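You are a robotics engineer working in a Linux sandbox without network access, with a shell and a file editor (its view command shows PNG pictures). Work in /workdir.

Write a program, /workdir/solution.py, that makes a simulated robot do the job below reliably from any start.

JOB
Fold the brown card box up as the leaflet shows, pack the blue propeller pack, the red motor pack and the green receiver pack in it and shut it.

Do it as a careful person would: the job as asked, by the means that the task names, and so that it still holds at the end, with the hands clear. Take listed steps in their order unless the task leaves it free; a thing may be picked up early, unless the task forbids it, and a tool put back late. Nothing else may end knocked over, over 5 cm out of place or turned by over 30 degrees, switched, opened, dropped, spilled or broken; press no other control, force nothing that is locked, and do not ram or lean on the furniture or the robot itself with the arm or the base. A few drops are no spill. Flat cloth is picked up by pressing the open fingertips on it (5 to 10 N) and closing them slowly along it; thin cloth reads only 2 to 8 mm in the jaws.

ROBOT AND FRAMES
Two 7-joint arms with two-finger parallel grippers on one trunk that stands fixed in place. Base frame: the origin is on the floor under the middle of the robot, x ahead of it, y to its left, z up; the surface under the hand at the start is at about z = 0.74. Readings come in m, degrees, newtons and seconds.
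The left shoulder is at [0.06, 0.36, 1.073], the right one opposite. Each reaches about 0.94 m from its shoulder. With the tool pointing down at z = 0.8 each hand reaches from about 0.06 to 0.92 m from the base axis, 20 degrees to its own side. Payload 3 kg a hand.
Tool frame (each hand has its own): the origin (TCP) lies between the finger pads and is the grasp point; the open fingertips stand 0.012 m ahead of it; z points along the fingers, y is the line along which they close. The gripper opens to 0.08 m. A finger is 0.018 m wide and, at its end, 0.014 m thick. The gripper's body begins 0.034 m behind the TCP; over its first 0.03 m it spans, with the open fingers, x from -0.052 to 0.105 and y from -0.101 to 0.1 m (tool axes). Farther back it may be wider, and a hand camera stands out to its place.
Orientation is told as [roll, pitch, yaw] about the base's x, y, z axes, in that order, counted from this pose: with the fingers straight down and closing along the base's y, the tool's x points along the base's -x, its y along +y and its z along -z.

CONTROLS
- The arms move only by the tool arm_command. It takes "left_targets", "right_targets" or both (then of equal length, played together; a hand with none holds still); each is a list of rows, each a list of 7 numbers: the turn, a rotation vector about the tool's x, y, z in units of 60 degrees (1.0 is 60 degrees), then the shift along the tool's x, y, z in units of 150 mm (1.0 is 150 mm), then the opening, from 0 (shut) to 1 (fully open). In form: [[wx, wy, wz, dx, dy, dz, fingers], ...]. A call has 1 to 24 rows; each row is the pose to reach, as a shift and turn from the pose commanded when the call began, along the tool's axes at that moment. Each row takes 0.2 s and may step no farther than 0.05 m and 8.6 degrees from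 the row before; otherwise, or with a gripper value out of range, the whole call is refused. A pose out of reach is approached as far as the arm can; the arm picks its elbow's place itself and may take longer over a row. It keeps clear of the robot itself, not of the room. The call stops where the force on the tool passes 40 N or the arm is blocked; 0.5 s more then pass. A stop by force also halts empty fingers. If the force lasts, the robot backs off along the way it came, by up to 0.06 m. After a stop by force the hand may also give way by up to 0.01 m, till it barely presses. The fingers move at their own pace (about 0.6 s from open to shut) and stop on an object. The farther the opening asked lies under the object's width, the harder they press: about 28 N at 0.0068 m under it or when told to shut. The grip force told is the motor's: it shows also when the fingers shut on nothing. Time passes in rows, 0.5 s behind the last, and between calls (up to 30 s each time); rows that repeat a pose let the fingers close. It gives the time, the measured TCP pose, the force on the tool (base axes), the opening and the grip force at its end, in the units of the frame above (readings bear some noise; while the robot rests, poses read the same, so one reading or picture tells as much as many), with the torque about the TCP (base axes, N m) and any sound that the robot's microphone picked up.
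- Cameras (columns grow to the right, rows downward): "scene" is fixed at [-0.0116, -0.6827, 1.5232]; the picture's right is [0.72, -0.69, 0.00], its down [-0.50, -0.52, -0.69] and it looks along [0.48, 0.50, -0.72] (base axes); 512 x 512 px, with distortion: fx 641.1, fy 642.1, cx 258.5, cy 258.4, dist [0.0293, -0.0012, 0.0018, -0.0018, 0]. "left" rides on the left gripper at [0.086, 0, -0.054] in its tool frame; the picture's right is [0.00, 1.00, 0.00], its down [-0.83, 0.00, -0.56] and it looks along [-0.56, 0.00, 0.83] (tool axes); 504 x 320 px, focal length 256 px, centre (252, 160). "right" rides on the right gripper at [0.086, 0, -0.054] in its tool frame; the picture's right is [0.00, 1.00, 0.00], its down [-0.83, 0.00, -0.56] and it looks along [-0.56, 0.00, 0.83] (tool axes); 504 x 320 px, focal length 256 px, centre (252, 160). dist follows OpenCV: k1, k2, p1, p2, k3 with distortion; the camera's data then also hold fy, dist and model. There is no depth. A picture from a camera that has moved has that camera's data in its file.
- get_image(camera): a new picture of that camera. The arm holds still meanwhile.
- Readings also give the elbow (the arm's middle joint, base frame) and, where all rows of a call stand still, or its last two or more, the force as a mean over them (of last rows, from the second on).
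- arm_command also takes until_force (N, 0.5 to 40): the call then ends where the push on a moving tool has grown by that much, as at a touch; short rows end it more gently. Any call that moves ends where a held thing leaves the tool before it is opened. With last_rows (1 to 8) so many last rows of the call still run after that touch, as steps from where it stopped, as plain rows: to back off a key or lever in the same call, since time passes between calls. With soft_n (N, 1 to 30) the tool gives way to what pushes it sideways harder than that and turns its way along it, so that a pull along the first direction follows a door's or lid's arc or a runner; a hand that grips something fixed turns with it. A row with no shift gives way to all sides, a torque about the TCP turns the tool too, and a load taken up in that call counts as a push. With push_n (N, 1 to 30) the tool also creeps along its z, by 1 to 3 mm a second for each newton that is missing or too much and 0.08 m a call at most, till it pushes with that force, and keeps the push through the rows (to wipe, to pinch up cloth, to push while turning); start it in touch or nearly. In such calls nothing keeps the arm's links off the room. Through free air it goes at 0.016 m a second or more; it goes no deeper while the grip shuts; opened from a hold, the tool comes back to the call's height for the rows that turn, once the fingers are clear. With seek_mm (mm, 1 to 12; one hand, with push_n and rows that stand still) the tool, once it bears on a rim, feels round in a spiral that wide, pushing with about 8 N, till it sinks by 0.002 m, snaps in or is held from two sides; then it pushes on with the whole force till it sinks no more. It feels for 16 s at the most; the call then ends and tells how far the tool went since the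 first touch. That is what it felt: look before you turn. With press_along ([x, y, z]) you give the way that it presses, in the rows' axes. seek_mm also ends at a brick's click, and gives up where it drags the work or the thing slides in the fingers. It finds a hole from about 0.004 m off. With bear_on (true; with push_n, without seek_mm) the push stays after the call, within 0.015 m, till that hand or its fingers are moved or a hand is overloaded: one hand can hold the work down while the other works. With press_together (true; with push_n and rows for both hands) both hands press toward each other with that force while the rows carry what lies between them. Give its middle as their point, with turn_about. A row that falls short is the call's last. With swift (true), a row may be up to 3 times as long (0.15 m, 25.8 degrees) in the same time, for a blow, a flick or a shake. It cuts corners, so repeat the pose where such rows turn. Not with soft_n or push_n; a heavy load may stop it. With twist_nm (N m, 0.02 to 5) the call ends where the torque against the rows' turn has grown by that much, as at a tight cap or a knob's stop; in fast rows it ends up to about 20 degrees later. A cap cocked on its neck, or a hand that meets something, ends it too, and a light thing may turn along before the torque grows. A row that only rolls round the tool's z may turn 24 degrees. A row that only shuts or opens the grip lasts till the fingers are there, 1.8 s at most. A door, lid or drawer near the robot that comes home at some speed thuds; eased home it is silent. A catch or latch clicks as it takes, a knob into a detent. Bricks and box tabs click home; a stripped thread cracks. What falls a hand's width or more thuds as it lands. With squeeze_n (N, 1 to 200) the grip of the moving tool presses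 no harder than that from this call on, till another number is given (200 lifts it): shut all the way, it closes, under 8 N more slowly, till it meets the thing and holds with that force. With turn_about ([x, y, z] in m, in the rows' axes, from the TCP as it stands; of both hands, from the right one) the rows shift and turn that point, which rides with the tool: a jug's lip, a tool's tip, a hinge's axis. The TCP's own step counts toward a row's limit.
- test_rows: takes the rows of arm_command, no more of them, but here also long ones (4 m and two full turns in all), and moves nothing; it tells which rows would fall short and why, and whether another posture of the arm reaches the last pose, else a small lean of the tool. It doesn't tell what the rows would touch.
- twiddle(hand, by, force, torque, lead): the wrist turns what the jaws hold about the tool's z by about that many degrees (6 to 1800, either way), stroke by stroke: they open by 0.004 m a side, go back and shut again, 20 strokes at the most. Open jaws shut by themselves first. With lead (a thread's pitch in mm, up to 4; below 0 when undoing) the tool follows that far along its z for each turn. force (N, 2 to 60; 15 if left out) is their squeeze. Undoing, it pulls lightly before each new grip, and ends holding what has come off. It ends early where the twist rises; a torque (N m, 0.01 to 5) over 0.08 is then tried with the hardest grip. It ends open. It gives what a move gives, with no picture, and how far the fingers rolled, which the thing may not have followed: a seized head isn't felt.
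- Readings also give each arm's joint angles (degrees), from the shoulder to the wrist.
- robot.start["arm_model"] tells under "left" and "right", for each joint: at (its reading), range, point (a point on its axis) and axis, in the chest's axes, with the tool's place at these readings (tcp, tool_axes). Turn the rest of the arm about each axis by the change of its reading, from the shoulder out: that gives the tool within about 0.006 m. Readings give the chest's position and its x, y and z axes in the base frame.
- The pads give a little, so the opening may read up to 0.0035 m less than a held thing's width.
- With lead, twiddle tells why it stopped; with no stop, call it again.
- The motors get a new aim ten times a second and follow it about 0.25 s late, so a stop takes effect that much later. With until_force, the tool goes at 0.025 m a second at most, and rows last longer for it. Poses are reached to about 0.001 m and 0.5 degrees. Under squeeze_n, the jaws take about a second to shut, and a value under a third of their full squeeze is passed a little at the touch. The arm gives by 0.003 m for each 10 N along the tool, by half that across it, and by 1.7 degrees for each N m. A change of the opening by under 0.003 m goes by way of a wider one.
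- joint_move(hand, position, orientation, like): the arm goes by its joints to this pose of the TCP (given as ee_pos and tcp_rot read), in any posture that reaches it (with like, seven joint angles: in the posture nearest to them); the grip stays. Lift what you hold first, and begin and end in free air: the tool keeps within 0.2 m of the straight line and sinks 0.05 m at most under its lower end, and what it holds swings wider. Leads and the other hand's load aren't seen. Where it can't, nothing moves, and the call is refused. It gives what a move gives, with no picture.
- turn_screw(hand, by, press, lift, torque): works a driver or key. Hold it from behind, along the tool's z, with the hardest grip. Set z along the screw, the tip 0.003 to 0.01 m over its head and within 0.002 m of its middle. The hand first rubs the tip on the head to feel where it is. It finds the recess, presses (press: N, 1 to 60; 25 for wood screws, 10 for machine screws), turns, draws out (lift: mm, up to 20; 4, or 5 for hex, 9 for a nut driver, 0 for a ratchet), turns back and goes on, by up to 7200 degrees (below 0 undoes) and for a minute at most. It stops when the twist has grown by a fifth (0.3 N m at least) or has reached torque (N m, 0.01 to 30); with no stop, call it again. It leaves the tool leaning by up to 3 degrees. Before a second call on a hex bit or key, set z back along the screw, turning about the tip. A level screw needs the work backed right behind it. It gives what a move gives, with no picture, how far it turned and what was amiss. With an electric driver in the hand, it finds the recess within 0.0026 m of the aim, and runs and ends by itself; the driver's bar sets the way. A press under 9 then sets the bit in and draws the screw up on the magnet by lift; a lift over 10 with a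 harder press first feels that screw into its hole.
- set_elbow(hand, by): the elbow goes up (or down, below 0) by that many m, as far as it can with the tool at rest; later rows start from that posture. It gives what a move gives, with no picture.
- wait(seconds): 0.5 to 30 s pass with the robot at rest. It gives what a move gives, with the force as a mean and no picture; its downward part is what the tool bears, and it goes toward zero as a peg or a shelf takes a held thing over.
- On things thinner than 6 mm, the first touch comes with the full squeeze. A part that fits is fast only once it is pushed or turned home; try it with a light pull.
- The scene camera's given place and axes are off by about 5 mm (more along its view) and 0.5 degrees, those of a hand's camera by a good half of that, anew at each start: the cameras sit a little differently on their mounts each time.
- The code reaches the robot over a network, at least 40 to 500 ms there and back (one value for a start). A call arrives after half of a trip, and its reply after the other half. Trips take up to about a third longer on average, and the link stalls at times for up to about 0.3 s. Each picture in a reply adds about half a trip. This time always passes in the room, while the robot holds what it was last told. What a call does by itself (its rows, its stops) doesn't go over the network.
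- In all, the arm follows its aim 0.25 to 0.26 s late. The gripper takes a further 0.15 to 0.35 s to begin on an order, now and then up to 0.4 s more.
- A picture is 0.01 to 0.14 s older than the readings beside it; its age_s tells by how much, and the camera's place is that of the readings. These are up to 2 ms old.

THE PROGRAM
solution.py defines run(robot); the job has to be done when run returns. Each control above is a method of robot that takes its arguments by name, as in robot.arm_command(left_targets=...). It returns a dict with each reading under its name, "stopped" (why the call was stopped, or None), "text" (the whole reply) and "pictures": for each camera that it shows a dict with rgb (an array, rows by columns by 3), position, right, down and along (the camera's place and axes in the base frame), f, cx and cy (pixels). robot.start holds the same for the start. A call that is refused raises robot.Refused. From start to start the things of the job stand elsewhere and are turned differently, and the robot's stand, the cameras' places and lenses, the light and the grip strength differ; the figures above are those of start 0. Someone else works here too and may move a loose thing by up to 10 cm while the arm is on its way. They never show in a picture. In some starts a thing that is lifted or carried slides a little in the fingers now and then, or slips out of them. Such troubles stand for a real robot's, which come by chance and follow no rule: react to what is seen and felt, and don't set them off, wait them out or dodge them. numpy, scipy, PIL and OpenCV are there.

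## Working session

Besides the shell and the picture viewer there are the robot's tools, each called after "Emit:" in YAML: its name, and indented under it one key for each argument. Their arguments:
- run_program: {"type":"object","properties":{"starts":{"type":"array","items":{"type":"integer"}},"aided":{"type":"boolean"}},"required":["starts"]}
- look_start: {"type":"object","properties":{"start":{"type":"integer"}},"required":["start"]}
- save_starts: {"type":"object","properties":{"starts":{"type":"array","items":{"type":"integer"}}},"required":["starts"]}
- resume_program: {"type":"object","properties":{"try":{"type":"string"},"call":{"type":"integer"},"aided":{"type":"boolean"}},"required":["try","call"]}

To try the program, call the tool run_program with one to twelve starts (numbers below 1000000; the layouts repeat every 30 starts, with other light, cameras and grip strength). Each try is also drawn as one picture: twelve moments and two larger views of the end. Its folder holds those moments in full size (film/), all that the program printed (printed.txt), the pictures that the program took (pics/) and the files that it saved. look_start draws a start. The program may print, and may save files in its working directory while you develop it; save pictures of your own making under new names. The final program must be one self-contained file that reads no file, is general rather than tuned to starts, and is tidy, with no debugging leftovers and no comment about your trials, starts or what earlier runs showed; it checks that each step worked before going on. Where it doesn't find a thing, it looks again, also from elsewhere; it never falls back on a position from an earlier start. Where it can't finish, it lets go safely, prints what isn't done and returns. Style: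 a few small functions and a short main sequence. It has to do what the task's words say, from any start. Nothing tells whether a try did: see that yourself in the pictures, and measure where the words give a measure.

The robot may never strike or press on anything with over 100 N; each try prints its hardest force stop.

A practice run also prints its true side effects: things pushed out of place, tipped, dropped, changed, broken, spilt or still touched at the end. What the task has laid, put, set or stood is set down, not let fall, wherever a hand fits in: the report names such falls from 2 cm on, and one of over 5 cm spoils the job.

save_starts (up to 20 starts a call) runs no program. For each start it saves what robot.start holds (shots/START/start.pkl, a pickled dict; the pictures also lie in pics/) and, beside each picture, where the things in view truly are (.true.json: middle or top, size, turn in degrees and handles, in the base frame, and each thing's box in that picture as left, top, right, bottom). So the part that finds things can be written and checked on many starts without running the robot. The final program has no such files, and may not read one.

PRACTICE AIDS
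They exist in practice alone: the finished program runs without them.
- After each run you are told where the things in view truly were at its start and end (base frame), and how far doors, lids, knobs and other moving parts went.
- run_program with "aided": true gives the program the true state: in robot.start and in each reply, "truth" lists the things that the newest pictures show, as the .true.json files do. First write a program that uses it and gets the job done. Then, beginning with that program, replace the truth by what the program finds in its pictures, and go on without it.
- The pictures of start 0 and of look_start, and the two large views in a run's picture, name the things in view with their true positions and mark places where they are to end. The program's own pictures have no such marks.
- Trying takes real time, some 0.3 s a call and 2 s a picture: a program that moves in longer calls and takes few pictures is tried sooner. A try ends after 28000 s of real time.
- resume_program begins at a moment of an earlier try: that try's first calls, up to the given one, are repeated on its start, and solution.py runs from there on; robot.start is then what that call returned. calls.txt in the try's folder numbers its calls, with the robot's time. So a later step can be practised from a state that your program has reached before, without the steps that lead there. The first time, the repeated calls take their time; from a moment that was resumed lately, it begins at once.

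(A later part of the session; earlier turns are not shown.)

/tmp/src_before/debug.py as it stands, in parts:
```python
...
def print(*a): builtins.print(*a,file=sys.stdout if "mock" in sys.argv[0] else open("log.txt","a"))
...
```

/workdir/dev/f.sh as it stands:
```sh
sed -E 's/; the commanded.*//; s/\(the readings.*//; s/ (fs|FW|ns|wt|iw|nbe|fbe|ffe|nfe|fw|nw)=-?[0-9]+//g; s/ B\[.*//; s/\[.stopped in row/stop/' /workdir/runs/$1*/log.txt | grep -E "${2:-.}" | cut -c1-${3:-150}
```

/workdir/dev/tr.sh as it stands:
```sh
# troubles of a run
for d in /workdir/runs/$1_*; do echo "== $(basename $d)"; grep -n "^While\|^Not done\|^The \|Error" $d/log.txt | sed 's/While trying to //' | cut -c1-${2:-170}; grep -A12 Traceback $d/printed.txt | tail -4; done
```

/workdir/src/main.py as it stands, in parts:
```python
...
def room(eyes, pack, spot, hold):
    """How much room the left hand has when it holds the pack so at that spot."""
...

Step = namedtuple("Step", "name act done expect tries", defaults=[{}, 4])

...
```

Emit:
run_program:
  starts: [345,343,344,357,359,339,332,334,331,337]
  aided: true

```text
start 345: the program ran to its end; ended at 1178 s after 477 calls; force stops 1, the hardest at 40 N; side effects: none; picture: runs/146_start345/film.png
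truly, at the start (base frame, m): brown card box middle [0.385, -0.247, 0.741], turned 173.0 degrees; blue propeller pack middle [0.318, 0.078, 0.749], turned 40.0 degrees; brown card box inside top [0.385, -0.249, 0.743], turned 173.0 degrees; red motor pack middle [0.305, -0.019, 0.75], turned 68.0 degrees; green receiver pack middle [0.414, 0.064, 0.748], turned -136.0 degrees; box leaflet middle [0.649, -0.27, 0.873], turned -90.0 degrees; brown card box left back ear middle [0.469, -0.369, 0.741], turned to 0.0 degrees (shut 90.0, open 0.0); brown card box left side middle [0.482, -0.258, 0.741], turned to -0.0 degrees (shut 90.0, open 0.0); brown card box left front ear middle [0.494, -0.146, 0.741], turned to -0.0 degrees (shut 90.0, open 0.0); brown card box left lid wing middle [0.446, -0.478, 0.741], turned to 0.0 degrees (shut 90.0, open 0.0); brown card box back wall middle [0.372, -0.359, 0.741], turned to -0.0 degrees (shut 90.0, open 0.0); brown card box inner wall middle [0.404, -0.079, 0.741], turned to 0.0 degrees (shut 90.0, open 0.0); brown card box lid middle [0.36, -0.465, 0.741], turned to 0.0 degrees (shut 90.0, open 0.0); brown card box front wall middle [0.398, -0.136, 0.741], turned to -0.0 degrees (shut 90.0, open 0.0); brown card box wall top middle [0.401, -0.107, 0.741], turned to -0.0 degrees (shut 90.0, open 0.0); brown card box right back ear middle [0.276, -0.347, 0.741], turned to 0.0 degrees (shut 90.0, open 0.0)
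truly, at the end (base frame, m): brown card box middle [0.371, 0.044, 0.741], turned 179.0 degrees; brown card box wall top middle [0.373, 0.127, 0.793], turned to 83.8 degrees (shut 90.0, open 0.0); brown card box lid flap middle [0.373, 0.119, 0.774], turned to 88.0 degrees (shut 90.0, open 0.0); brown card box inner wall middle [0.373, 0.124, 0.768], turned to 95.4 degrees (shut 90.0, open 0.0); brown card box front wall middle [0.373, 0.131, 0.767], turned to 89.5 degrees (shut 90.0, open 0.0); brown card box lid middle [0.371, 0.037, 0.794], turned to 91.6 degrees (shut 90.0, open 0.0); brown card box left lid wing middle [0.438, 0.039, 0.774], turned to 90.0 degrees (shut 90.0, open 0.0); brown card box left side middle [0.443, 0.042, 0.767], turned to 89.2 degrees (shut 90.0, open 0.0); brown card box back wall middle [0.369, -0.044, 0.767], turned to 87.6 degrees (shut 90.0, open 0.0); brown card box right lid wing middle [0.304, 0.042, 0.774], turned to 90.6 degrees (shut 90.0, open 0.0); brown card box right side middle [0.299, 0.046, 0.767], turned to 89.2 degrees (shut 90.0, open 0.0); box leaflet middle [0.649, -0.27, 0.873], turned -90.0 degrees
truly, parts that move: brown card box left back ear turns from 90 (shut) to 0 (open) degrees: 0 at the start, 0 to 166.9 on the way, 89.7 at the end; brown card box left side turns from 90 (shut) to 0 (open) degrees: -0 at the start, -0 to 125.2 on the way, 89.2 at the end; brown card box left front ear turns from 90 (shut) to 0 (open) degrees: -0 at the start, -0 to 166.6 on the way, 89.6 at the end; brown card box left lid wing turns from 90 (shut) to 0 (open) degrees: 0 at the start, 0 to 172 on the way, 90 at the end; brown card box back wall turns from 90 (shut) to 0 (open) degrees: -0 at the start, -0.6 to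 90.5 on the way, 87.6 at the end; brown card box inner wall turns from 90 (shut) to 0 (open) degrees: 0 at the start, 0 to 108.9 on the way, 95.4 at the end; brown card box lid turns from 90 (shut) to 0 (open) degrees: 0 at the start, -2.3 to 91.6 on the way, 91.6 at the end; brown card box front wall turns from 90 (shut) to 0 (open) degrees: -0 at the start, -0.5 to 90.6 on the way, 89.5 at the end

start 343: the program ran to its end; ended at 1039 s after 438 calls; force stops 1, the hardest at 40 N; side effects: none; picture: runs/146_start343/film.png
truly, at the start (base frame, m): brown card box middle [0.396, -0.158, 0.741], turned 173.0 degrees; blue propeller pack middle [0.332, 0.1, 0.749], turned -175.0 degrees; brown card box inside top [0.396, -0.16, 0.743], turned 173.0 degrees; red motor pack middle [0.425, 0.095, 0.75], turned 38.0 degrees; green receiver pack middle [0.537, 0.042, 0.748], turned 158.0 degrees; box leaflet middle [0.649, -0.22, 0.873], turned -90.0 degrees; lens carton middle [0.683, -0.191, 1.247], turned -89.0 degrees; label carton middle [0.683, -0.275, 1.249], turned -94.0 degrees; brown card box left side middle [0.492, -0.17, 0.741], turned to -0.0 degrees (shut 90.0, open 0.0); lamp strip carton middle [0.683, -0.367, 1.262], turned -87.0 degrees; brown card box left back ear middle [0.478, -0.281, 0.741], turned to 0.0 degrees (shut 90.0, open 0.0); brown card box back wall middle [0.381, -0.269, 0.741], turned to -0.0 degrees (shut 90.0, open 0.0); brown card box left front ear middle [0.507, -0.059, 0.741], turned to -0.0 degrees (shut 90.0, open 0.0); brown card box left lid wing middle [0.453, -0.39, 0.741], turned to 0.0 degrees (shut 90.0, open 0.0); brown card box front wall middle [0.411, -0.046, 0.741], turned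 to -0.0 degrees (shut 90.0, open 0.0); brown card box lid middle [0.368, -0.375, 0.741], turned to 0.0 degrees (shut 90.0, open 0.0)
truly, at the end (base frame, m): brown card box middle [0.372, 0.045, 0.741], turned 178.0 degrees; brown card box wall top middle [0.375, 0.128, 0.793], turned to 90.3 degrees (shut 90.0, open 0.0); brown card box lid flap middle [0.374, 0.12, 0.773], turned to 87.7 degrees (shut 90.0, open 0.0); brown card box front wall middle [0.375, 0.131, 0.767], turned to 89.4 degrees (shut 90.0, open 0.0); brown card box inner wall middle [0.375, 0.124, 0.767], turned to 88.9 degrees (shut 90.0, open 0.0); brown card box lid middle [0.371, 0.037, 0.793], turned to 91.9 degrees (shut 90.0, open 0.0); brown card box left lid wing middle [0.439, 0.038, 0.774], turned to 88.6 degrees (shut 90.0, open 0.0); brown card box back wall middle [0.369, -0.043, 0.767], turned to 87.5 degrees (shut 90.0, open 0.0); brown card box left side middle [0.444, 0.042, 0.767], turned to 89.2 degrees (shut 90.0, open 0.0); brown card box right lid wing middle [0.304, 0.043, 0.774], turned to 89.0 degrees (shut 90.0, open 0.0); brown card box right side middle [0.3, 0.047, 0.767], turned to 89.2 degrees (shut 90.0, open 0.0); box leaflet middle [0.649, -0.22, 0.873], turned -90.0 degrees; lens carton middle [0.683, -0.191, 1.247], turned -89.0 degrees; skid carton middle [0.683, -0.103, 1.255], turned -92.0 degrees; label carton middle [0.683, -0.275, 1.249], turned -94.0 degrees
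truly, parts that move: brown card box left side turns from 90 (shut) to 0 (open) degrees: -0 at the start, -0 to 122.3 on the way, 89.2 at the end; brown card box left back ear turns from 90 (shut) to 0 (open) degrees: 0 at the start, 0 to 165.8 on the way, 89.4 at the end; brown card box back wall turns from 90 (shut) to 0 (open) degrees: -0 at the start, -0.8 to 90.5 on the way, 87.5 at the end; brown card box left front ear turns from 90 (shut) to 0 (open) degrees: -0 at the start, -0 to 166.8 on the way, 89.6 at the end; brown card box left lid wing turns from 90 (shut) to 0 (open) degrees: 0 at the start, 0 to 170.8 on the way, 88.6 at the end; brown card box front wall turns from 90 (shut) to 0 (open) degrees: -0 at the start, -0.7 to 90.5 on the way, 89.4 at the end; brown card box lid turns from 90 (shut) to 0 (open) degrees: 0 at the start, -2.7 to 91.9 on the way, 91.9 at the end; brown card box inner wall turns from 90 (shut) to 0 (open) degrees: 0 at the start, 0 to 109.2 on the way, 88.9 at the end

start 344: the program ran to its end; ended at 1114 s after 508 calls; force stops 1, the hardest at 40 N; side effects: none; picture: runs/146_start344/film.png
truly, at the start (base frame, m): brown card box middle [0.474, -0.212, 0.741], turned 176.0 degrees; blue propeller pack middle [0.404, 0.101, 0.749], turned -74.0 degrees; brown card box inside top [0.474, -0.214, 0.743], turned 176.0 degrees; red motor pack middle [0.505, 0.095, 0.75], turned 60.0 degrees; green receiver pack middle [0.622, 0.109, 0.748], turned -169.0 degrees; brown card box back wall middle [0.466, -0.324, 0.741], turned to -0.0 degrees (shut 90.0, open 0.0); brown card box left back ear middle [0.563, -0.33, 0.741], turned to 0.0 degrees (shut 90.0, open 0.0); brown card box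 right back ear middle [0.369, -0.316, 0.741], turned to 0.0 degrees (shut 90.0, open 0.0); brown card box lid middle [0.458, -0.431, 0.741], turned to 0.0 degrees (shut 90.0, open 0.0); brown card box left lid wing middle [0.545, -0.44, 0.741], turned to 0.0 degrees (shut 90.0, open 0.0); brown card box right lid wing middle [0.371, -0.428, 0.741], turned to 0.0 degrees (shut 90.0, open 0.0); brown card box left side middle [0.571, -0.219, 0.741], turned to -0.0 degrees (shut 90.0, open 0.0); brown card box right side middle [0.377, -0.205, 0.741], turned to -0.0 degrees (shut 90.0, open 0.0); brown card box lid flap middle [0.451, -0.533, 0.741], turned to 0.0 degrees (shut 90.0, open 0.0); brown card box inner wall middle [0.487, -0.043, 0.741], turned to 0.0 degrees (shut 90.0, open 0.0); box leaflet middle [0.749, -0.22, 0.873], turned -90.0 degrees
truly, at the end (base frame, m): brown card box middle [0.461, -0.024, 0.741], turned 177.0 degrees; brown card box wall top middle [0.466, 0.059, 0.793], turned to 82.1 degrees (shut 90.0, open 0.0); brown card box lid flap middle [0.465, 0.051, 0.774], turned to 88.2 degrees (shut 90.0, open 0.0); brown card box inner wall middle [0.466, 0.055, 0.768], turned to 97.0 degrees (shut 90.0, open 0.0); brown card box front wall middle [0.466, 0.062, 0.767], turned to 89.5 degrees (shut 90.0, open 0.0); brown card box lid middle [0.461, -0.031, 0.794], turned to 91.4 degrees (shut 90.0, open 0.0); brown card box left lid wing middle [0.529, -0.031, 0.774], turned to 87.8 degrees (shut 90.0, open 0.0); brown card box left side middle [0.533, -0.028, 0.767], turned to 89.2 degrees (shut 90.0, open 0.0); brown card box back wall middle [0.457, -0.112, 0.767], turned to 87.8 degrees (shut 90.0, open 0.0); brown card box right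 lid wing middle [0.394, -0.024, 0.774], turned to 88.0 degrees (shut 90.0, open 0.0); brown card box right side middle [0.39, -0.02, 0.767], turned to 89.1 degrees (shut 90.0, open 0.0); box leaflet middle [0.749, -0.22, 0.873], turned -90.0 degrees
truly, parts that move: brown card box back wall turns from 90 (shut) to 0 (open) degrees: -0 at the start, -0.7 to 90.5 on the way, 87.8 at the end; brown card box left back ear turns from 90 (shut) to 0 (open) degrees: 0 at the start, 0 to 166.8 on the way, 89.5 at the end; brown card box right back ear turns from 90 (shut) to 0 (open) degrees: 0 at the start, 0 to 166.7 on the way, 90.1 at the end; brown card box lid turns from 90 (shut) to 0 (open) degrees: 0 at the start, -4.5 to 91.4 on the way, 91.4 at the end; brown card box left lid wing turns from 90 (shut) to 0 (open) degrees: 0 at the start, 0 to 169.1 on the way, 87.8 at the end; brown card box right lid wing turns from 90 (shut) to 0 (open) degrees: 0 at the start, 0 to 170 on the way, 88 at the end; brown card box left side turns from 90 (shut) to 0 (open) degrees: -0 at the start, -0 to 126.9 on the way, 89.2 at the end; brown card box right side turns from 90 (shut) to 0 (open) degrees: -0 at the start, -0.1 to 126.4 on the way, 89.1 at the end

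start 357: the program ran to its end; ended at 1006 s after 452 calls; force stops 0; side effects: none; picture: runs/146_start357/film.png
truly, at the start (base frame, m): brown card box middle [0.471, -0.251, 0.741], turned -178.0 degrees; blue propeller pack middle [0.338, 0.022, 0.749], turned -85.0 degrees; brown card box inside top [0.471, -0.252, 0.743], turned -178.0 degrees; red motor pack middle [0.464, -0.004, 0.75], turned 157.0 degrees; green receiver pack middle [0.601, -0.003, 0.748], turned -120.0 degrees; brown card box back wall middle [0.475, -0.363, 0.741], turned to -0.0 degrees (shut 90.0, open 0.0); brown card box left back ear middle [0.572, -0.359, 0.741], turned to 0.0 degrees (shut 90.0, open 0.0); box leaflet middle [0.699, -0.27, 0.873], turned -90.0 degrees; brown card box lid middle [0.478, -0.47, 0.741], turned to 0.0 degrees (shut 90.0, open 0.0); brown card box left lid wing middle [0.565, -0.47, 0.741], turned to 0.0 degrees (shut 90.0, open 0.0); brown card box left side middle [0.569, -0.247, 0.741], turned to -0.0 degrees (shut 90.0, open 0.0); brown card box right back ear middle [0.378, -0.365, 0.741], turned to 0.0 degrees (shut 90.0, open 0.0); brown card box right lid wing middle [0.392, -0.476, 0.741], turned to 0.0 degrees (shut 90.0, open 0.0); brown card box right side middle [0.374, -0.254, 0.741], turned to -0.0 degrees (shut 90.0, open 0.0); brown card box lid flap middle [0.482, -0.572, 0.741], turned to 0.0 degrees (shut 90.0, open 0.0); bearing carton middle [0.733, -0.062, 1.243], turned -87.0 degrees
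truly, at the end (base frame, m): brown card box middle [0.415, -0.055, 0.741], turned 179.0 degrees; brown card box wall top middle [0.415, 0.029, 0.793], turned to 86.3 degrees (shut 90.0, open 0.0); brown card box lid flap middle [0.415, 0.021, 0.773], turned to 88.3 degrees (shut 90.0, open 0.0); brown card box inner wall middle [0.415, 0.025, 0.768], turned to 92.9 degrees (shut 90.0, open 0.0); brown card box front wall middle [0.415, 0.032, 0.767], turned to 89.4 degrees (shut 90.0, open 0.0); brown card box lid middle [0.415, -0.061, 0.793], turned to 91.5 degrees (shut 90.0, open 0.0); brown card box left lid wing middle [0.482, -0.058, 0.773], turned to 87.8 degrees (shut 90.0, open 0.0); brown card box left side middle [0.487, -0.055, 0.767], turned to 89.2 degrees (shut 90.0, open 0.0); brown card box back wall middle [0.414, -0.142, 0.767], turned to 88.0 degrees (shut 90.0, open 0.0); brown card box right lid wing middle [0.347, -0.057, 0.773], turned to 89.5 degrees (shut 90.0, open 0.0); brown card box right side middle [0.343, -0.054, 0.767], turned to 89.2 degrees (shut 90.0, open 0.0); box leaflet middle [0.699, -0.27, 0.873], turned -90.0 degrees; lens carton middle [0.733, -0.241, 1.247], turned -89.0 degrees; label carton middle [0.733, -0.325, 1.249], turned -94.0 degrees; bearing carton middle [0.733, -0.062, 1.243], turned -87.0 degrees; skid carton middle [0.733, -0.153, 1.255], turned -92.0 degrees
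truly, parts that move: brown card box back wall turns from 90 (shut) to 0 (open) degrees: -0 at the start, -0.4 to 90.5 on the way, 88 at the end; brown card box left back ear turns from 90 (shut) to 0 (open) degrees: 0 at the start, 0 to 165.9 on the way, 90.5 at the end; brown card box lid turns from 90 (shut) to 0 (open) degrees: 0 at the start, -2.2 to 91.5 on the way, 91.5 at the end; brown card box left lid wing turns from 90 (shut) to 0 (open) degrees: 0 at the start, 0 to 169.9 on the way, 87.8 at the end; brown card box left side turns from 90 (shut) to 0 (open) degrees: -0 at the start, -0 to 127.6 on the way, 89.2 at the end; brown card box right back ear turns from 90 (shut) to 0 (open) degrees: 0 at the start, 0 to 166.2 on the way, 89.9 at the end; brown card box right lid wing turns from 90 (shut) to 0 (open) degrees: 0 at the start, 0 to 172 on the way, 89.5 at the end; brown card box right side turns from 90 (shut) to 0 (open) degrees: -0 at the start, -0 to 125.2 on the way, 89.2 at the end

start 359: the program ran to its end; ended at 1024 s after 479 calls; force stops 1, the hardest at 44 N; side effects: none; picture: runs/146_start359/film.png
truly, at the start (base frame, m): brown card box middle [0.458, -0.207, 0.741], turned -173.0 degrees; blue propeller pack middle [0.398, 0.103, 0.749], turned -32.0 degrees; brown card box inside top [0.459, -0.209, 0.743], turned -173.0 degrees; red motor pack middle [0.412, 0.029, 0.75], turned -174.0 degrees; green receiver pack middle [0.527, 0.074, 0.748], turned -71.0 degrees; box leaflet middle [0.701, -0.236, 0.873], turned -90.0 degrees; brown card box left back ear middle [0.567, -0.307, 0.741], turned to 0.0 degrees (shut 90.0, open 0.0); brown card box back wall middle [0.471, -0.318, 0.741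], turned to -0.0 degrees (shut 90.0, open 0.0); brown card box left side middle [0.555, -0.196, 0.741], turned to -0.0 degrees (shut 90.0, open 0.0); brown card box left lid wing middle [0.57, -0.418, 0.741], turned to 0.0 degrees (shut 90.0, open 0.0); brown card box lid middle [0.483, -0.425, 0.741], turned to 0.0 degrees (shut 90.0, open 0.0); brown card box right back ear middle [0.375, -0.329, 0.741], turned to 0.0 degrees (shut 90.0, open 0.0); brown card box right side middle [0.362, -0.218, 0.741], turned to -0.0 degrees (shut 90.0, open 0.0); brown card box left front ear middle [0.542, -0.084, 0.741], turned to -0.0 degrees (shut 90.0, open 0.0); brown card box front wall middle [0.446, -0.095, 0.741], turned to -0.0 degrees (shut 90.0, open 0.0); brown card box right lid wing middle [0.397, -0.438, 0.741], turned to 0.0 degrees (shut 90.0, open 0.0)
truly, at the end (base frame, m): brown card box middle [0.422, -0.056, 0.741], turned 179.0 degrees; brown card box wall top middle [0.423, 0.028, 0.793], turned to 81.9 degrees (shut 90.0, open 0.0); brown card box lid flap middle [0.423, 0.02, 0.772], turned to 88.1 degrees (shut 90.0, open 0.0); brown card box inner wall middle [0.423, 0.024, 0.768], turned to 97.2 degrees (shut 90.0, open 0.0); brown card box front wall middle [0.423, 0.031, 0.767], turned to 89.5 degrees (shut 90.0, open 0.0); brown card box lid middle [0.422, -0.063, 0.793], turned to 91.7 degrees (shut 90.0, open 0.0); brown card box left lid wing middle [0.489, -0.06, 0.773], turned to 88.9 degrees (shut 90.0, open 0.0); brown card box back wall middle [0.421, -0.143, 0.767], turned to 88.1 degrees (shut 90.0, open 0.0); brown card box left side middle [0.494, -0.057, 0.767], turned to 89.2 degrees (shut 90.0, open 0.0); brown card box right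 lid wing middle [0.355, -0.058, 0.773], turned to 89.6 degrees (shut 90.0, open 0.0); brown card box right back ear middle [0.377, -0.137, 0.767], turned to 92.2 degrees (shut 90.0, open 0.0); brown card box right side middle [0.35, -0.055, 0.767], turned to 89.2 degrees (shut 90.0, open 0.0); box leaflet middle [0.701, -0.236, 0.873], turned -90.0 degrees
truly, parts that move: brown card box left back ear turns from 90 (shut) to 0 (open) degrees: 0 at the start, 0 to 167.5 on the way, 90.7 at the end; brown card box back wall turns from 90 (shut) to 0 (open) degrees: -0 at the start, -0.5 to 90.5 on the way, 88.1 at the end; brown card box left side turns from 90 (shut) to 0 (open) degrees: -0 at the start, -0 to 125.8 on the way, 89.2 at the end; brown card box left lid wing turns from 90 (shut) to 0 (open) degrees: 0 at the start, 0 to 172 on the way, 88.9 at the end; brown card box lid turns from 90 (shut) to 0 (open) degrees: 0 at the start, -2.5 to 91.7 on the way, 91.7 at the end; brown card box right back ear turns from 90 (shut) to 0 (open) degrees: 0 at the start, 0 to 166.2 on the way, 92.2 at the end; brown card box right side turns from 90 (shut) to 0 (open) degrees: -0 at the start, -0 to 128.1 on the way, 89.2 at the end; brown card box left front ear turns from 90 (shut) to 0 (open) degrees: -0 at the start, -0 to 172 on the way, 89.6 at the end

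start 339: the program ran to its end; ended at 925 s after 413 calls; force stops 1, the hardest at 40 N; side effects: none; picture: runs/146_start339/film.png
truly, at the start (base frame, m): brown card box middle [0.502, -0.188, 0.741], turned -177.0 degrees; blue propeller pack middle [0.666, 0.072, 0.749], turned 75.0 degrees; brown card box inside top [0.502, -0.19, 0.743], turned -177.0 degrees; red motor pack middle [0.398, 0.06, 0.75], turned 99.0 degrees; green receiver pack middle [0.561, 0.085, 0.748], turned -19.0 degrees; box leaflet middle [0.749, -0.27, 0.873], turned -90.0 degrees; lens carton middle [0.783, -0.241, 1.247], turned -89.0 degrees; brown card box left back ear middle [0.605, -0.294, 0.741], turned to 0.0 degrees (shut 90.0, open 0.0); skid carton middle [0.783, -0.153, 1.255], turned -92.0 degrees; brown card box left side middle [0.599, -0.182, 0.741], turned to -0.0 degrees (shut 90.0, open 0.0); brown card box back wall middle [0.508, -0.3, 0.741], turned to -0.0 degrees (shut 90.0, open 0.0); brown card box left lid wing middle [0.602, -0.405, 0.741], turned to 0.0 degrees (shut 90.0, open 0.0); brown card box lid middle [0.515, -0.407, 0.741], turned to 0.0 degrees (shut 90.0, open 0.0); brown card box inner wall middle [0.492, -0.019, 0.741], turned to 0.0 degrees (shut 90.0, open 0.0); brown card box right back ear middle [0.412, -0.305, 0.741], turned to 0.0 degrees (shut 90.0, open 0.0); brown card box left front ear middle [0.592, -0.07, 0.741], turned to -0.0 degrees (shut 90.0, open 0.0)
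truly, at the end (base frame, m): brown card box wall top middle [0.468, 0.053, 0.793], turned to 82.4 degrees (shut 90.0, open 0.0); brown card box lid flap middle [0.468, 0.045, 0.773], turned to 90.6 degrees (shut 90.0, open 0.0); brown card box inner wall middle [0.468, 0.049, 0.768], turned to 96.7 degrees (shut 90.0, open 0.0); brown card box front wall middle [0.468, 0.056, 0.767], turned to 89.5 degrees (shut 90.0, open 0.0); brown card box lid middle [0.468, -0.036, 0.793], turned to 89.5 degrees (shut 90.0, open 0.0); brown card box left lid wing middle [0.535, -0.033, 0.773], turned to 89.5 degrees (shut 90.0, open 0.0); brown card box left side middle [0.54, -0.031, 0.767], turned to 89.2 degrees (shut 90.0, open 0.0); brown card box back wall middle [0.468, -0.118, 0.767], turned to 90.1 degrees (shut 90.0, open 0.0); brown card box right lid wing middle [0.401, -0.032, 0.773], turned to 89.7 degrees (shut 90.0, open 0.0); brown card box right side middle [0.396, -0.031, 0.767], turned to 89.1 degrees (shut 90.0, open 0.0); box leaflet middle [0.749, -0.27, 0.873], turned -90.0 degrees; lens carton middle [0.783, -0.241, 1.247], turned -89.0 degrees; skid carton middle [0.783, -0.153, 1.255], turned -92.0 degrees
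truly, parts that move: brown card box left back ear turns from 90 (shut) to 0 (open) degrees: 0 at the start, 0 to 166.6 on the way, 89.6 at the end; brown card box left side turns from 90 (shut) to 0 (open) degrees: -0 at the start, -0 to 123.5 on the way, 89.2 at the end; brown card box back wall turns from 90 (shut) to 0 (open) degrees: -0 at the start, -0.6 to 90.5 on the way, 90.1 at the end; brown card box left lid wing turns from 90 (shut) to 0 (open) degrees: 0 at the start, 0 to 172 on the way, 89.5 at the end; brown card box lid turns from 90 (shut) to 0 (open) degrees: 0 at the start, -2.3 to 89.5 on the way, 89.5 at the end; brown card box inner wall turns from 90 (shut) to 0 (open) degrees: 0 at the start, 0 to 109.3 on the way, 96.7 at the end; brown card box right back ear turns from 90 (shut) to 0 (open) degrees: 0 at the start, 0 to 166.3 on the way, 91.4 at the end; brown card box left front ear turns from 90 (shut) to 0 (open) degrees: -0 at the start, -0 to 167 on the way, 89.6 at the end

start 332: the program ran to its end; ended at 928 s after 421 calls; force stops 3, the hardest at 40 N; side effects: none; picture: runs/146_start332/film.png
truly, at the start (base frame, m): brown card box middle [0.43, 0.003, 0.741], turned 156.0 degrees; blue propeller pack middle [0.381, 0.242, 0.749], turned 68.0 degrees; brown card box inside top [0.429, 0.001, 0.743], turned 156.0 degrees; red motor pack middle [0.475, 0.25, 0.75], turned -87.0 degrees; green receiver pack middle [0.629, 0.213, 0.748], turned -129.0 degrees; box leaflet middle [0.699, -0.07, 0.873], turned -90.0 degrees; brown card box left side middle [0.519, -0.036, 0.741], turned to -0.0 degrees (shut 90.0, open 0.0); brown card box left back ear middle [0.474, -0.138, 0.741], turned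 to 0.0 degrees (shut 90.0, open 0.0); brown card box back wall middle [0.385, -0.1, 0.741], turned to -0.0 degrees (shut 90.0, open 0.0); brown card box left front ear middle [0.564, 0.067, 0.741], turned to -0.0 degrees (shut 90.0, open 0.0); brown card box front wall middle [0.475, 0.106, 0.741], turned to -0.0 degrees (shut 90.0, open 0.0); brown card box left lid wing middle [0.42, -0.236, 0.741], turned to 0.0 degrees (shut 90.0, open 0.0); brown card box wall top middle [0.486, 0.132, 0.741], turned to -0.0 degrees (shut 90.0, open 0.0); brown card box right side middle [0.341, 0.042, 0.741], turned to -0.0 degrees (shut 90.0, open 0.0); brown card box lid middle [0.342, -0.198, 0.741], turned to -0.0 degrees (shut 90.0, open 0.0); brown card box right back ear middle [0.296, -0.061, 0.741], turned to 0.0 degrees (shut 90.0, open 0.0)
truly, at the end (base frame, m): brown card box wall top middle [0.422, 0.071, 0.793], turned to 81.1 degrees (shut 90.0, open 0.0); brown card box lid flap middle [0.422, 0.064, 0.773], turned to 91.1 degrees (shut 90.0, open 0.0); brown card box inner wall middle [0.422, 0.067, 0.768], turned to 98.0 degrees (shut 90.0, open 0.0); brown card box front wall middle [0.422, 0.074, 0.767], turned to 89.5 degrees (shut 90.0, open 0.0); brown card box lid middle [0.42, -0.018, 0.793], turned to 89.1 degrees (shut 90.0, open 0.0); brown card box left lid wing middle [0.487, -0.016, 0.774], turned to 88.6 degrees (shut 90.0, open 0.0); brown card box back wall middle [0.418, -0.099, 0.767], turned to 90.3 degrees (shut 90.0, open 0.0); brown card box left side middle [0.492, -0.015, 0.767], turned to 89.2 degrees (shut 90.0, open 0.0); brown card box right lid wing middle [0.353, -0.012, 0.774], turned to 89.2 degrees (shut 90.0, open 0.0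); brown card box right side middle [0.348, -0.011, 0.767], turned to 89.2 degrees (shut 90.0, open 0.0); box leaflet middle [0.699, -0.07, 0.873], turned -90.0 degrees; bearing carton middle [0.733, 0.138, 1.243], turned -87.0 degrees; skid carton middle [0.733, 0.047, 1.255], turned -92.0 degrees
truly, parts that move: brown card box left side turns from 90 (shut) to 0 (open) degrees: -0 at the start, -0 to 124.1 on the way, 89.2 at the end; brown card box left back ear turns from 90 (shut) to 0 (open) degrees: 0 at the start, 0 to 167.3 on the way, 89.8 at the end; brown card box back wall turns from 90 (shut) to 0 (open) degrees: -0 at the start, -0.7 to 90.5 on the way, 90.3 at the end; brown card box left front ear turns from 90 (shut) to 0 (open) degrees: -0 at the start, -0.2 to 162.1 on the way, 89.6 at the end; brown card box front wall turns from 90 (shut) to 0 (open) degrees: -0 at the start, -0.6 to 90.5 on the way, 89.5 at the end; brown card box left lid wing turns from 90 (shut) to 0 (open) degrees: 0 at the start, 0 to 171.4 on the way, 88.6 at the end; brown card box wall top turns from 90 (shut) to 0 (open) degrees: -0 at the start, -0.2 to 97.6 on the way, 81.1 at the end; brown card box right side turns from 90 (shut) to 0 (open) degrees: -0 at the start, -0.6 to 126.5 on the way, 89.2 at the end

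start 334: the program ran to its end; ended at 968 s after 408 calls; force stops 1, the hardest at 40 N; side effects: none; picture: runs/146_start334/film.png
truly, at the start (base frame, m): brown card box middle [0.468, -0.169, 0.741], turned -168.0 degrees; blue propeller pack middle [0.471, 0.109, 0.749], turned -59.0 degrees; brown card box inside top [0.468, -0.17, 0.743], turned -168.0 degrees; red motor pack middle [0.585, 0.13, 0.75], turned 164.0 degrees; green receiver pack middle [0.589, 0.049, 0.748], turned 128.0 degrees; brown card box back wall middle [0.492, -0.278, 0.741], turned to -0.0 degrees (shut 90.0, open 0.0); brown card box left back ear middle [0.586, -0.257, 0.741], turned to 0.0 degrees (shut 90.0, open 0.0); label carton middle [0.783, -0.275, 1.249], turned -94.0 degrees; box leaflet middle [0.749, -0.22, 0.873], turned -90.0 degrees; lens carton middle [0.783, -0.191, 1.247], turned -89.0 degrees; brown card box left side middle [0.562, -0.148, 0.741], turned to -0.0 degrees (shut 90.0, open 0.0); brown card box right back ear middle [0.397, -0.299, 0.741], turned to 0.0 degrees (shut 90.0, open 0.0); brown card box lid middle [0.515, -0.383, 0.741], turned to 0.0 degrees (shut 90.0, open 0.0); brown card box left lid wing middle [0.6, -0.367, 0.741], turned to 0.0 degrees (shut 90.0, open 0.0); brown card box right side middle [0.373, -0.19, 0.741], turned to -0.0 degrees (shut 90.0, open 0.0); brown card box left front ear middle [0.538, -0.038, 0.741], turned to -0.0 degrees (shut 90.0, open 0.0)
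truly, at the end (base frame, m): brown card box middle [0.469, -0.033, 0.741], turned 177.0 degrees; brown card box wall top middle [0.473, 0.05, 0.793], turned to 82.0 degrees (shut 90.0, open 0.0); brown card box lid flap middle [0.473, 0.042, 0.774], turned to 88.6 degrees (shut 90.0, open 0.0); brown card box inner wall middle [0.473, 0.046, 0.768], turned to 97.2 degrees (shut 90.0, open 0.0); brown card box front wall middle [0.473, 0.053, 0.767], turned to 89.5 degrees (shut 90.0, open 0.0); brown card box lid middle [0.469, -0.04, 0.794], turned to 91.1 degrees (shut 90.0, open 0.0); brown card box left lid wing middle [0.536, -0.039, 0.774], turned to 89.3 degrees (shut 90.0, open 0.0); brown card box back wall middle [0.465, -0.121, 0.767], turned to 88.1 degrees (shut 90.0, open 0.0); brown card box left side middle [0.541, -0.037, 0.767], turned to 89.1 degrees (shut 90.0, open 0.0); brown card box right lid wing middle [0.402, -0.033, 0.774], turned to 88.0 degrees (shut 90.0, open 0.0); brown card box right side middle [0.397, -0.03, 0.767], turned to 89.1 degrees (shut 90.0, open 0.0); box leaflet middle [0.749, -0.22, 0.873], turned -90.0 degrees; light switch middle [0.836, 0.16, 1.15], turned to 9.0 degrees (shut -9.0, open 9.0); lens carton middle [0.783, -0.191, 1.247], turned -89.0 degrees; label carton middle [0.783, -0.275, 1.249], turned -94.0 degrees; skid carton middle [0.783, -0.103, 1.255], turned -92.0 degrees
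truly, parts that move: brown card box back wall turns from 90 (shut) to 0 (open) degrees: -0 at the start, -0.5 to 90.5 on the way, 88.1 at the end; brown card box left back ear turns from 90 (shut) to 0 (open) degrees: 0 at the start, 0 to 166.2 on the way, 89.5 at the end; brown card box left side turns from 90 (shut) to 0 (open) degrees: -0 at the start, -0 to 126.1 on the way, 89.1 at the end; brown card box right back ear turns from 90 (shut) to 0 (open) degrees: 0 at the start, 0 to 165.8 on the way, 89.5 at the end; brown card box lid turns from 90 (shut) to 0 (open) degrees: 0 at the start, -4 to 91.1 on the way, 91.1 at the end; brown card box left lid wing turns from 90 (shut) to 0 (open) degrees: 0 at the start, 0 to 171.9 on the way, 89.3 at the end; brown card box right side turns from 90 (shut) to 0 (open) degrees: -0 at the start, -0 to 127.4 on the way, 89.1 at the end; brown card box left front ear turns from 90 (shut) to 0 (open) degrees: -0 at the start, -0 to 165.9 on the way, 89.6 at the end

start 331: the program ran to its end; ended at 1160 s after 457 calls; force stops 1, the hardest at 40 N; side effects: none; picture: runs/146_start331/film.png
truly, at the start (base frame, m): brown card box middle [0.411, -0.218, 0.741], turned 171.0 degrees; blue propeller pack middle [0.533, 0.011, 0.749], turned -88.0 degrees; brown card box inside top [0.41, -0.22, 0.743], turned 171.0 degrees; red motor pack middle [0.621, 0.11, 0.75], turned 74.0 degrees; green receiver pack middle [0.472, 0.065, 0.748], turned -75.0 degrees; box leaflet middle [0.699, -0.22, 0.873], turned -90.0 degrees; brown card box left back ear middle [0.488, -0.344, 0.741], turned to 0.0 degrees (shut 90.0, open 0.0); brown card box left side middle [0.506, -0.234, 0.741],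 turned to -0.0 degrees (shut 90.0, open 0.0); brown card box back wall middle [0.392, -0.329, 0.741], turned to -0.0 degrees (shut 90.0, open 0.0); brown card box left lid wing middle [0.46, -0.452, 0.741], turned to 0.0 degrees (shut 90.0, open 0.0); brown card box left front ear middle [0.524, -0.123, 0.741], turned to -0.0 degrees (shut 90.0, open 0.0); brown card box lid middle [0.375, -0.435, 0.741], turned to 0.0 degrees (shut 90.0, open 0.0); brown card box right back ear middle [0.297, -0.313, 0.741], turned to 0.0 degrees (shut 90.0, open 0.0); brown card box front wall middle [0.429, -0.107, 0.741], turned to -0.0 degrees (shut 90.0, open 0.0); brown card box right side middle [0.315, -0.202, 0.741], turned to -0.0 degrees (shut 90.0, open 0.0); brown card box inner wall middle [0.438, -0.051, 0.741], turned to 0.0 degrees (shut 90.0, open 0.0)
truly, at the end (base frame, m): brown card box middle [0.418, -0.057, 0.741], turned 179.0 degrees; brown card box wall top middle [0.419, 0.027, 0.793], turned to 85.9 degrees (shut 90.0, open 0.0); brown card box lid flap middle [0.419, 0.019, 0.774], turned to 87.9 degrees (shut 90.0, open 0.0); brown card box inner wall middle [0.419, 0.023, 0.768], turned to 93.3 degrees (shut 90.0, open 0.0); brown card box front wall middle [0.419, 0.03, 0.767], turned to 89.4 degrees (shut 90.0, open 0.0); brown card box lid middle [0.418, -0.064, 0.794], turned to 91.7 degrees (shut 90.0, open 0.0); brown card box left lid wing middle [0.484, -0.061, 0.774], turned to 90.3 degrees (shut 90.0, open 0.0); brown card box back wall middle [0.416, -0.144, 0.767], turned to 87.5 degrees (shut 90.0, open 0.0); brown card box left side middle [0.489, -0.058, 0.767], turned to 89.2 degrees (shut 90.0, open 0.0); brown card box right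 lid wing middle [0.35, -0.059, 0.774], turned to 89.4 degrees (shut 90.0, open 0.0); brown card box right back ear middle [0.373, -0.139, 0.767], turned to 89.6 degrees (shut 90.0, open 0.0); brown card box right side middle [0.346, -0.056, 0.767], turned to 89.2 degrees (shut 90.0, open 0.0); box leaflet middle [0.699, -0.22, 0.873], turned -90.0 degrees
truly, parts that move: brown card box left back ear turns from 90 (shut) to 0 (open) degrees: 0 at the start, 0 to 168.3 on the way, 89.6 at the end; brown card box left side turns from 90 (shut) to 0 (open) degrees: -0 at the start, -0 to 126.3 on the way, 89.2 at the end; brown card box back wall turns from 90 (shut) to 0 (open) degrees: -0 at the start, -0.5 to 90.5 on the way, 87.5 at the end; brown card box left lid wing turns from 90 (shut) to 0 (open) degrees: 0 at the start, 0 to 172 on the way, 90.3 at the end; brown card box left front ear turns from 90 (shut) to 0 (open) degrees: -0 at the start, -0 to 166.8 on the way, 89.6 at the end; brown card box lid turns from 90 (shut) to 0 (open) degrees: 0 at the start, -3 to 91.7 on the way, 91.7 at the end; brown card box right back ear turns from 90 (shut) to 0 (open) degrees: 0 at the start, 0 to 168.6 on the way, 89.6 at the end; brown card box front wall turns from 90 (shut) to 0 (open) degrees: -0 at the start, -0.3 to 90.5 on the way, 89.4 at the end

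start 337: the program ran to its end; ended at 1086 s after 437 calls; force stops 1, the hardest at 40 N; side effects: none; picture: runs/146_start337/film.png
truly, at the start (base frame, m): brown card box middle [0.358, -0.147, 0.741], turned -169.0 degrees; blue propeller pack middle [0.345, 0.102, 0.749], turned 32.0 degrees; brown card box inside top [0.358, -0.149, 0.743], turned -169.0 degrees; red motor pack middle [0.434, 0.057, 0.75], turned -14.0 degrees; green receiver pack middle [0.55, 0.115, 0.748], turned -161.0 degrees; light switch middle [0.736, 0.21, 1.15], turned to 9.0 degrees (shut -9.0, open 9.0); bearing carton middle [0.683, 0.038, 1.243], turned -87.0 degrees; brown card box left back ear middle [0.475, -0.238, 0.741], turned to 0.0 degrees (shut 90.0, open 0.0); brown card box back wall middle [0.38, -0.257, 0.741], turned to -0.0 degrees (shut 90.0, open 0.0); box leaflet middle [0.642, -0.232, 0.873], turned -90.0 degrees; brown card box left side middle [0.453, -0.128, 0.741], turned to -0.0 degrees (shut 90.0, open 0.0); brown card box left lid wing middle [0.487, -0.348, 0.741], turned to 0.0 degrees (shut 90.0, open 0.0); brown card box lid middle [0.401, -0.362, 0.741], turned to 0.0 degrees (shut 90.0, open 0.0); brown card box right back ear middle [0.285, -0.276, 0.741], turned to 0.0 degrees (shut 90.0, open 0.0); brown card box right side middle [0.263, -0.166, 0.741], turned to -0.0 degrees (shut 90.0, open 0.0); skid carton middle [0.683, -0.053, 1.255], turned -92.0 degrees
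truly, at the end (base frame, m): brown card box wall top middle [0.361, 0.125, 0.793], turned to 84.3 degrees (shut 90.0, open 0.0); brown card box lid flap middle [0.361, 0.117, 0.773], turned to 88.1 degrees (shut 90.0, open 0.0); brown card box inner wall middle [0.361, 0.121, 0.768], turned to 94.9 degrees (shut 90.0, open 0.0); brown card box front wall middle [0.361, 0.128, 0.767], turned to 89.5 degrees (shut 90.0, open 0.0); brown card box lid middle [0.361, 0.034, 0.793], turned to 91.6 degrees (shut 90.0, open 0.0); brown card box left lid wing middle [0.428, 0.038, 0.774], turned to 89.9 degrees (shut 90.0, open 0.0); brown card box left side middle [0.433, 0.041, 0.767], turned to 89.2 degrees (shut 90.0, open 0.0); brown card box back wall middle [0.361, -0.046, 0.767], turned to 87.8 degrees (shut 90.0, open 0.0); brown card box right lid wing middle [0.294, 0.038, 0.774], turned to 90.5 degrees (shut 90.0, open 0.0); brown card box right side middle [0.289, 0.042, 0.767], turned to 89.2 degrees (shut 90.0, open 0.0); box leaflet middle [0.642, -0.232, 0.873], turned -90.0 degrees; light switch middle [0.736, 0.21, 1.15], turned to 9.0 degrees (shut -9.0, open 9.0); lens carton middle [0.683, -0.141, 1.247], turned -89.0 degrees; label carton middle [0.683, -0.225, 1.249], turned -94.0 degrees; bearing carton middle [0.683, 0.038, 1.243], turned -87.0 degrees; skid carton middle [0.683, -0.053, 1.255], turned -92.0 degrees
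truly, parts that move: light switch turns from -9 (shut) to 9 (open) degrees: 9 at the start, 9 to 9 on the way, 9 at the end; brown card box left back ear turns from 90 (shut) to 0 (open) degrees: 0 at the start, 0 to 166.5 on the way, 89.8 at the end; brown card box back wall turns from 90 (shut) to 0 (open) degrees: -0 at the start, -0.5 to 90.5 on the way, 87.8 at the end; brown card box left side turns from 90 (shut) to 0 (open) degrees: -0 at the start, -0 to 127.9 on the way, 89.2 at the end; brown card box left lid wing turns from 90 (shut) to 0 (open) degrees: 0 at the start, 0 to 172 on the way, 89.9 at the end; brown card box lid turns from 90 (shut) to 0 (open) degrees: 0 at the start, -2.2 to 91.6 on the way, 91.6 at the end; brown card box right back ear turns from 90 (shut) to 0 (open) degrees: 0 at the start, 0 to 167.5 on the way, 89.5 at the end; brown card box right side turns from 90 (shut) to 0 (open) degrees: -0 at the start, -0.1 to 126.3 on the way, 89.2 at the end
```

```bash
cd /workdir; cp -r src old/src_146; bash dev/tr.sh 146 | cut -c1-170; for r in runs/146_*; do grep "passed its limit" $r/log.txt | sed -E 's/^(\[[0-9]+\] [a-z_]+:[0-9]+).*\((left|right) hand.*/\1 \2/' | cut -c1-60| tr '\n' ';'; done; echo; wc -l /tmp/mc.txt; grep -c MOVED /tmp/mc.txt; grep TROUBLE /tmp/mc.txt | cut -c1-400 | head -5;  python3 - <<'E'
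import re
for l in open('/tmp/mc.txt'):
    m=min(map(int,re.findall(r'room(-?\d+)',l)),default=99)
    if m<7: print(l.split()[0],m,re.findall(r'MOVED[^\]]*\]',l),re.findall(r"\w-?\d+/-?\d+ room-?\d+\{[^}]*\}",l)[:2])
E
```

```text
== 146_start331
203:turn up the flap's edge: a move was stopped: stopped in row 1 (left hand): the arm was blocked (hand on something outside); the commanded pose is now the measured one
388:pack the green receiver pack: the green receiver pack is not in the fingers
426:The box is folded, packed and shut.
== 146_start332
391:The box is folded, packed and shut.
== 146_start334
379:The box is folded, packed and shut.
== 146_start337
334:pack the blue propeller pack: the blue propeller pack is not in the fingers
407:The box is folded, packed and shut.
== 146_start339
384:The box is folded, packed and shut.
== 146_start343
406:The box is folded, packed and shut.
== 146_start344
277:fold the far wing to 19 degrees: the card's edge was not felt
309:fold the far wing to 19 degrees: the card's edge was not felt
476:The box is folded, packed and shut.
== 146_start345
386:pack the red motor pack: the red motor pack is not in the fingers
445:The box is folded, packed and shut.
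== 146_start357
419:The box is folded, packed and shut.
== 146_start359
24:lay the blank straight: the fingers met something on their way round the red motor pack
229:turn up the flap's edge: a move was stopped: stopped in row 4 (right hand): the arm was blocked (forearm on the other arm); the commanded pose is now the measured one
447:The box is folded, packed and shut.
[188] roll_front:426 right;[146] lift_edge:308 left;[151] lift_edge:308 left;[171] roll_front:426 right;[143] roll_front:426 right;[212] lift_edge:308 right;[157] roll_front:426 right;[178] lift_edge:308 left;[180] roll_front:426 right;[137] travel:216 right;[108] pin:250 right;
240 /tmp/mc.txt
157
37 4 ['MOVED b[-79. 320.]'] ["b21/0 room4{'walls': 11}"]
69 -26 ['MOVED r[106. 245.]'] ["r0/180 room-26{'leaf': -17, 'back': -26}"]
88 5 ['MOVED b[-216.  331.]'] ["b-21/0 room5{'r': 5}"]
96 3 ['MOVED g[ 78. 268.]'] ["g0/90 room3{'leaf': 3, 'back': 10}"]
144 -2 ['MOVED r[ 61. 247.]'] ["r-11/0 room-2{'leaf': -2}"]
152 6 ['MOVED b[-176.  327.]'] ["b-21/180 room6{'r': 6}"]
179 -23 ['MOVED r[102. 269.]'] ["r0/90 room-23{'leaf': 0, 'back': -23, 'g': 0}"]
182 -4 ['MOVED b[-273.  320.]'] ["b0/0 room-4{'sh': -4}"]
189 1 ['MOVED b[ -2. 280.]'] ["b0/180 room1{'leaf': 6, 'r': 1}"]
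234 3 ['MOVED r[ 79. 266.]'] ["r0/0 room3{'leaf': 4, 'back': 3}"]
```

```bash
cd /workdir; bash dev/f.sh 146_start344 . 130 | grep -B28 -m1 "edge was not felt" | sed -n '1,16p;27,29p'; echo; bash dev/f.sh 146_start359 . 150 | grep -B3 -m1 "forearm"; echo;  bash dev/f.sh 146_start331 . 150 | grep -B2 -m1 "blocked"; for s in 331 337 345; do bash dev/f.sh 146_start$s . 110 | grep -B2 -m1 "not in the fingers" | head -2; done
```

```text
[272] unwind:136 L[ 21.3  97.9 214.8] g79.9/0 F[ 0 -1 -1] b[ 0  0 -1]0 l=-1 f=8 
SEE[274] box True 0.91 [465.9 -57.   -0.3] err [ 0.1  0.8 -0.1] bw30 l0/-1 f7/8
[275] travel:216 L[ -35.4 -174.2  189.4] g79.9/0 F[-1  0  1] R[ 125.1 -221.1  189.7] g0.1/26 F[-1  0  1] b[ 0 -1  0]0 bw=30 l=-1 f
[276] pin:246 L[ -35.6 -213.8   33.2] g79.9/0 F[-1  1  0] R[ 125.8 -254.9   26.2] g0.1/27 F[-1  0  0] b[ 0 -5 24]0 t16 bw=26 l=-2 
[277] pin:250 L[ -34.3 -211.1    5.9] g79.9/0 F[-3  6 17] b[  0 -10  38]0 t26 bw=26 f=8 
[278] pin:254 L[ -34.3 -211.2    5.8] g79.9/0 F[-6  5 23] b[  0 -10  38]0 t26 bw=26 f=8 
[279] pin:254 L[ -34.3 -211.2    5.8] g79.9/0 F[-5  3 26] b[  0 -10  38]0 t26 bw=26 f=8 
[280] pin:254 L[ -34.3 -211.3    5.7] g79.9/0 F[-4  0 28] b[  0 -10  38]0 t26 bw=26 f=8 
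[281] lift_edge:303 lF[-4  0 29] R[ 125.4 -254.6    1.7] g0.1/26 F[0 0 0] b[  0 -10  38]0 t26 bw=26 f=8 
[282] lift_edge:308 lF[-4  0 29] R[ 125.1 -254.5    1.2] g0.1/26 F[0 0 0] b[  0 -10  38]0 t26 bw=26 f=8 
[283] lift_edge:308 lF[-4  0 28] R[ 124.2 -255.3    0.6] g0.1/26 F[0 0 0] b[  0 -10  38]0 t26 bw=26 f=8 
[284] lift_edge:308 lF[-4  0 29] R[ 122.9 -254.3    0.6] g0.1/26 F[ 0 -1  0] b[  0 -10  38]0 t26 bw=26 f=8 
[285] lift_edge:308 lF[-4  0 28] R[ 120.8 -255.7    1.1] g0.1/26 F[0 0 0] b[  0 -10  38]0 t26 bw=26 f=8 
[286] lift_edge:308 lF[-4  0 28] R[ 119.7 -254.8    1.7] g0.1/26 F[1 0 0] b[  0 -10  38]0 t26 bw=26 f=8 
[287] lift_edge:308 lF[-4  0 29] R[ 119.6 -255.1    1.5] g0.1/27 F[5 0 0] b[  0 -10  38]0 t26 bw=26 f=8 
[288] lift_edge:308 lF[-4  0 29] R[ 119.6 -255.1    1.4] g0.1/27 F[8 1 0] b[  0 -10  38]0 t26 bw=26 f=8 
[299] lift_edge:308 lF[-5  1 29] R[ 118.4 -256.5    1.8] g0.1/26 F[12  0  1] b[  1 -11  38]-1 t26 bw=26 f=8 
[300] lift_edge:308 lF[-6  1 29] R[ 118.4 -256.5    1.8] g0.1/27 F[13  0  1] b[  1 -11  38]-1 t26 bw=26 f=8 
While trying to fold the far wing to 19 degrees: the card's edge was not felt

[245] lift_edge:308 lF[ 0  6 28] R[  14.8 -356.     1.4] g0.0/25 F[0 0 0] b[ 1 -2  0]0 
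[246] lift_edge:308 lF[ 0  6 27] R[  15.  -355.     0.6] g0.0/26 F[0 0 1] b[ 1 -2  0]0 
[247] lift_edge:308 lF[ 0  6 28] R[  14.1 -354.2    1.2] g0.0/25 F[0 0 0] b[ 1 -2  0]0 
[248] lift_edge:308 R[  16.5 -354.1    0.6] g0.0/25 F[0 0 1] b[ 1 -1  0]0 ['the right forearm leant on something, up to 27 N', 'stopped in row 4 (righ

[219] lift_edge:308 lF[ 0  4 28] R[  13.9 -353.     0.7] g0.2/25 F[-1 -7  3] b[ 0 -1  0]0 
[220] lift_edge:308 lF[-1  5 28] R[  13.9 -353.     0.7] g0.2/25 F[ -1 -11   3] b[ 0 -1  0]0 
[221] lift_edge:308 R[  13.9 -352.9    0.9] g0.2/25 F[ 0 -1  0] b[0 0 0]0 stop 1 (left hand): the arm was blocked (hand on something outside)
[416] pick:1046 L[ 60.5 186.3   9.9] g47.9/0 F[ 0 -1  0] b[-1 -1  0]1 f=59 
[417] grip:143 L[ 60.5 186.2  10. ] g0.0/22 F[0 0 0] b[-1 -1  0]1 f=59 
[359] pick:1046 L[173.   26.3   9.7] g42.2/0 F[-1 -1  0] b[-1  0 -1]0 bw=26 f=59 
[360] grip:143 L[173.   26.4   9.8] g17.2/44 F[0 0 0] b[-1  0 -1]0 bw=26 f=59 
[414] pick:1046 L[235.8  47.6  10.4] g53.9/0 F[1 1 0] b[-1  0  0]-0 f=59 
[415] grip:143 L[235.7  47.7  10.2] g0.0/34 F[0 0 0] b[-1  0  0]-0 f=59 
```

```bash
cd /workdir; sed -i 's/defaults=\[{}, 4\])/defaults=[{}, 6])/' src/main.py; ./fin.sh; cp solution.py old/final_147.py; cp -r src old/src_147; grep -n "defaults=" solution.py; wc -l solution.py
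```

```text
1307 solution.py
unused ['run', '_', '__init__']
undefined set()
longest line 154 []
21:Pose = namedtuple("Pose", "place axes gap pace", defaults=[40.0])
955:Hold = namedtuple("Hold", "shift turn width rise lean", defaults=[0])
1197:Step = namedtuple("Step", "name act done expect tries", defaults=[{}, 6])
1307 solution.py
```

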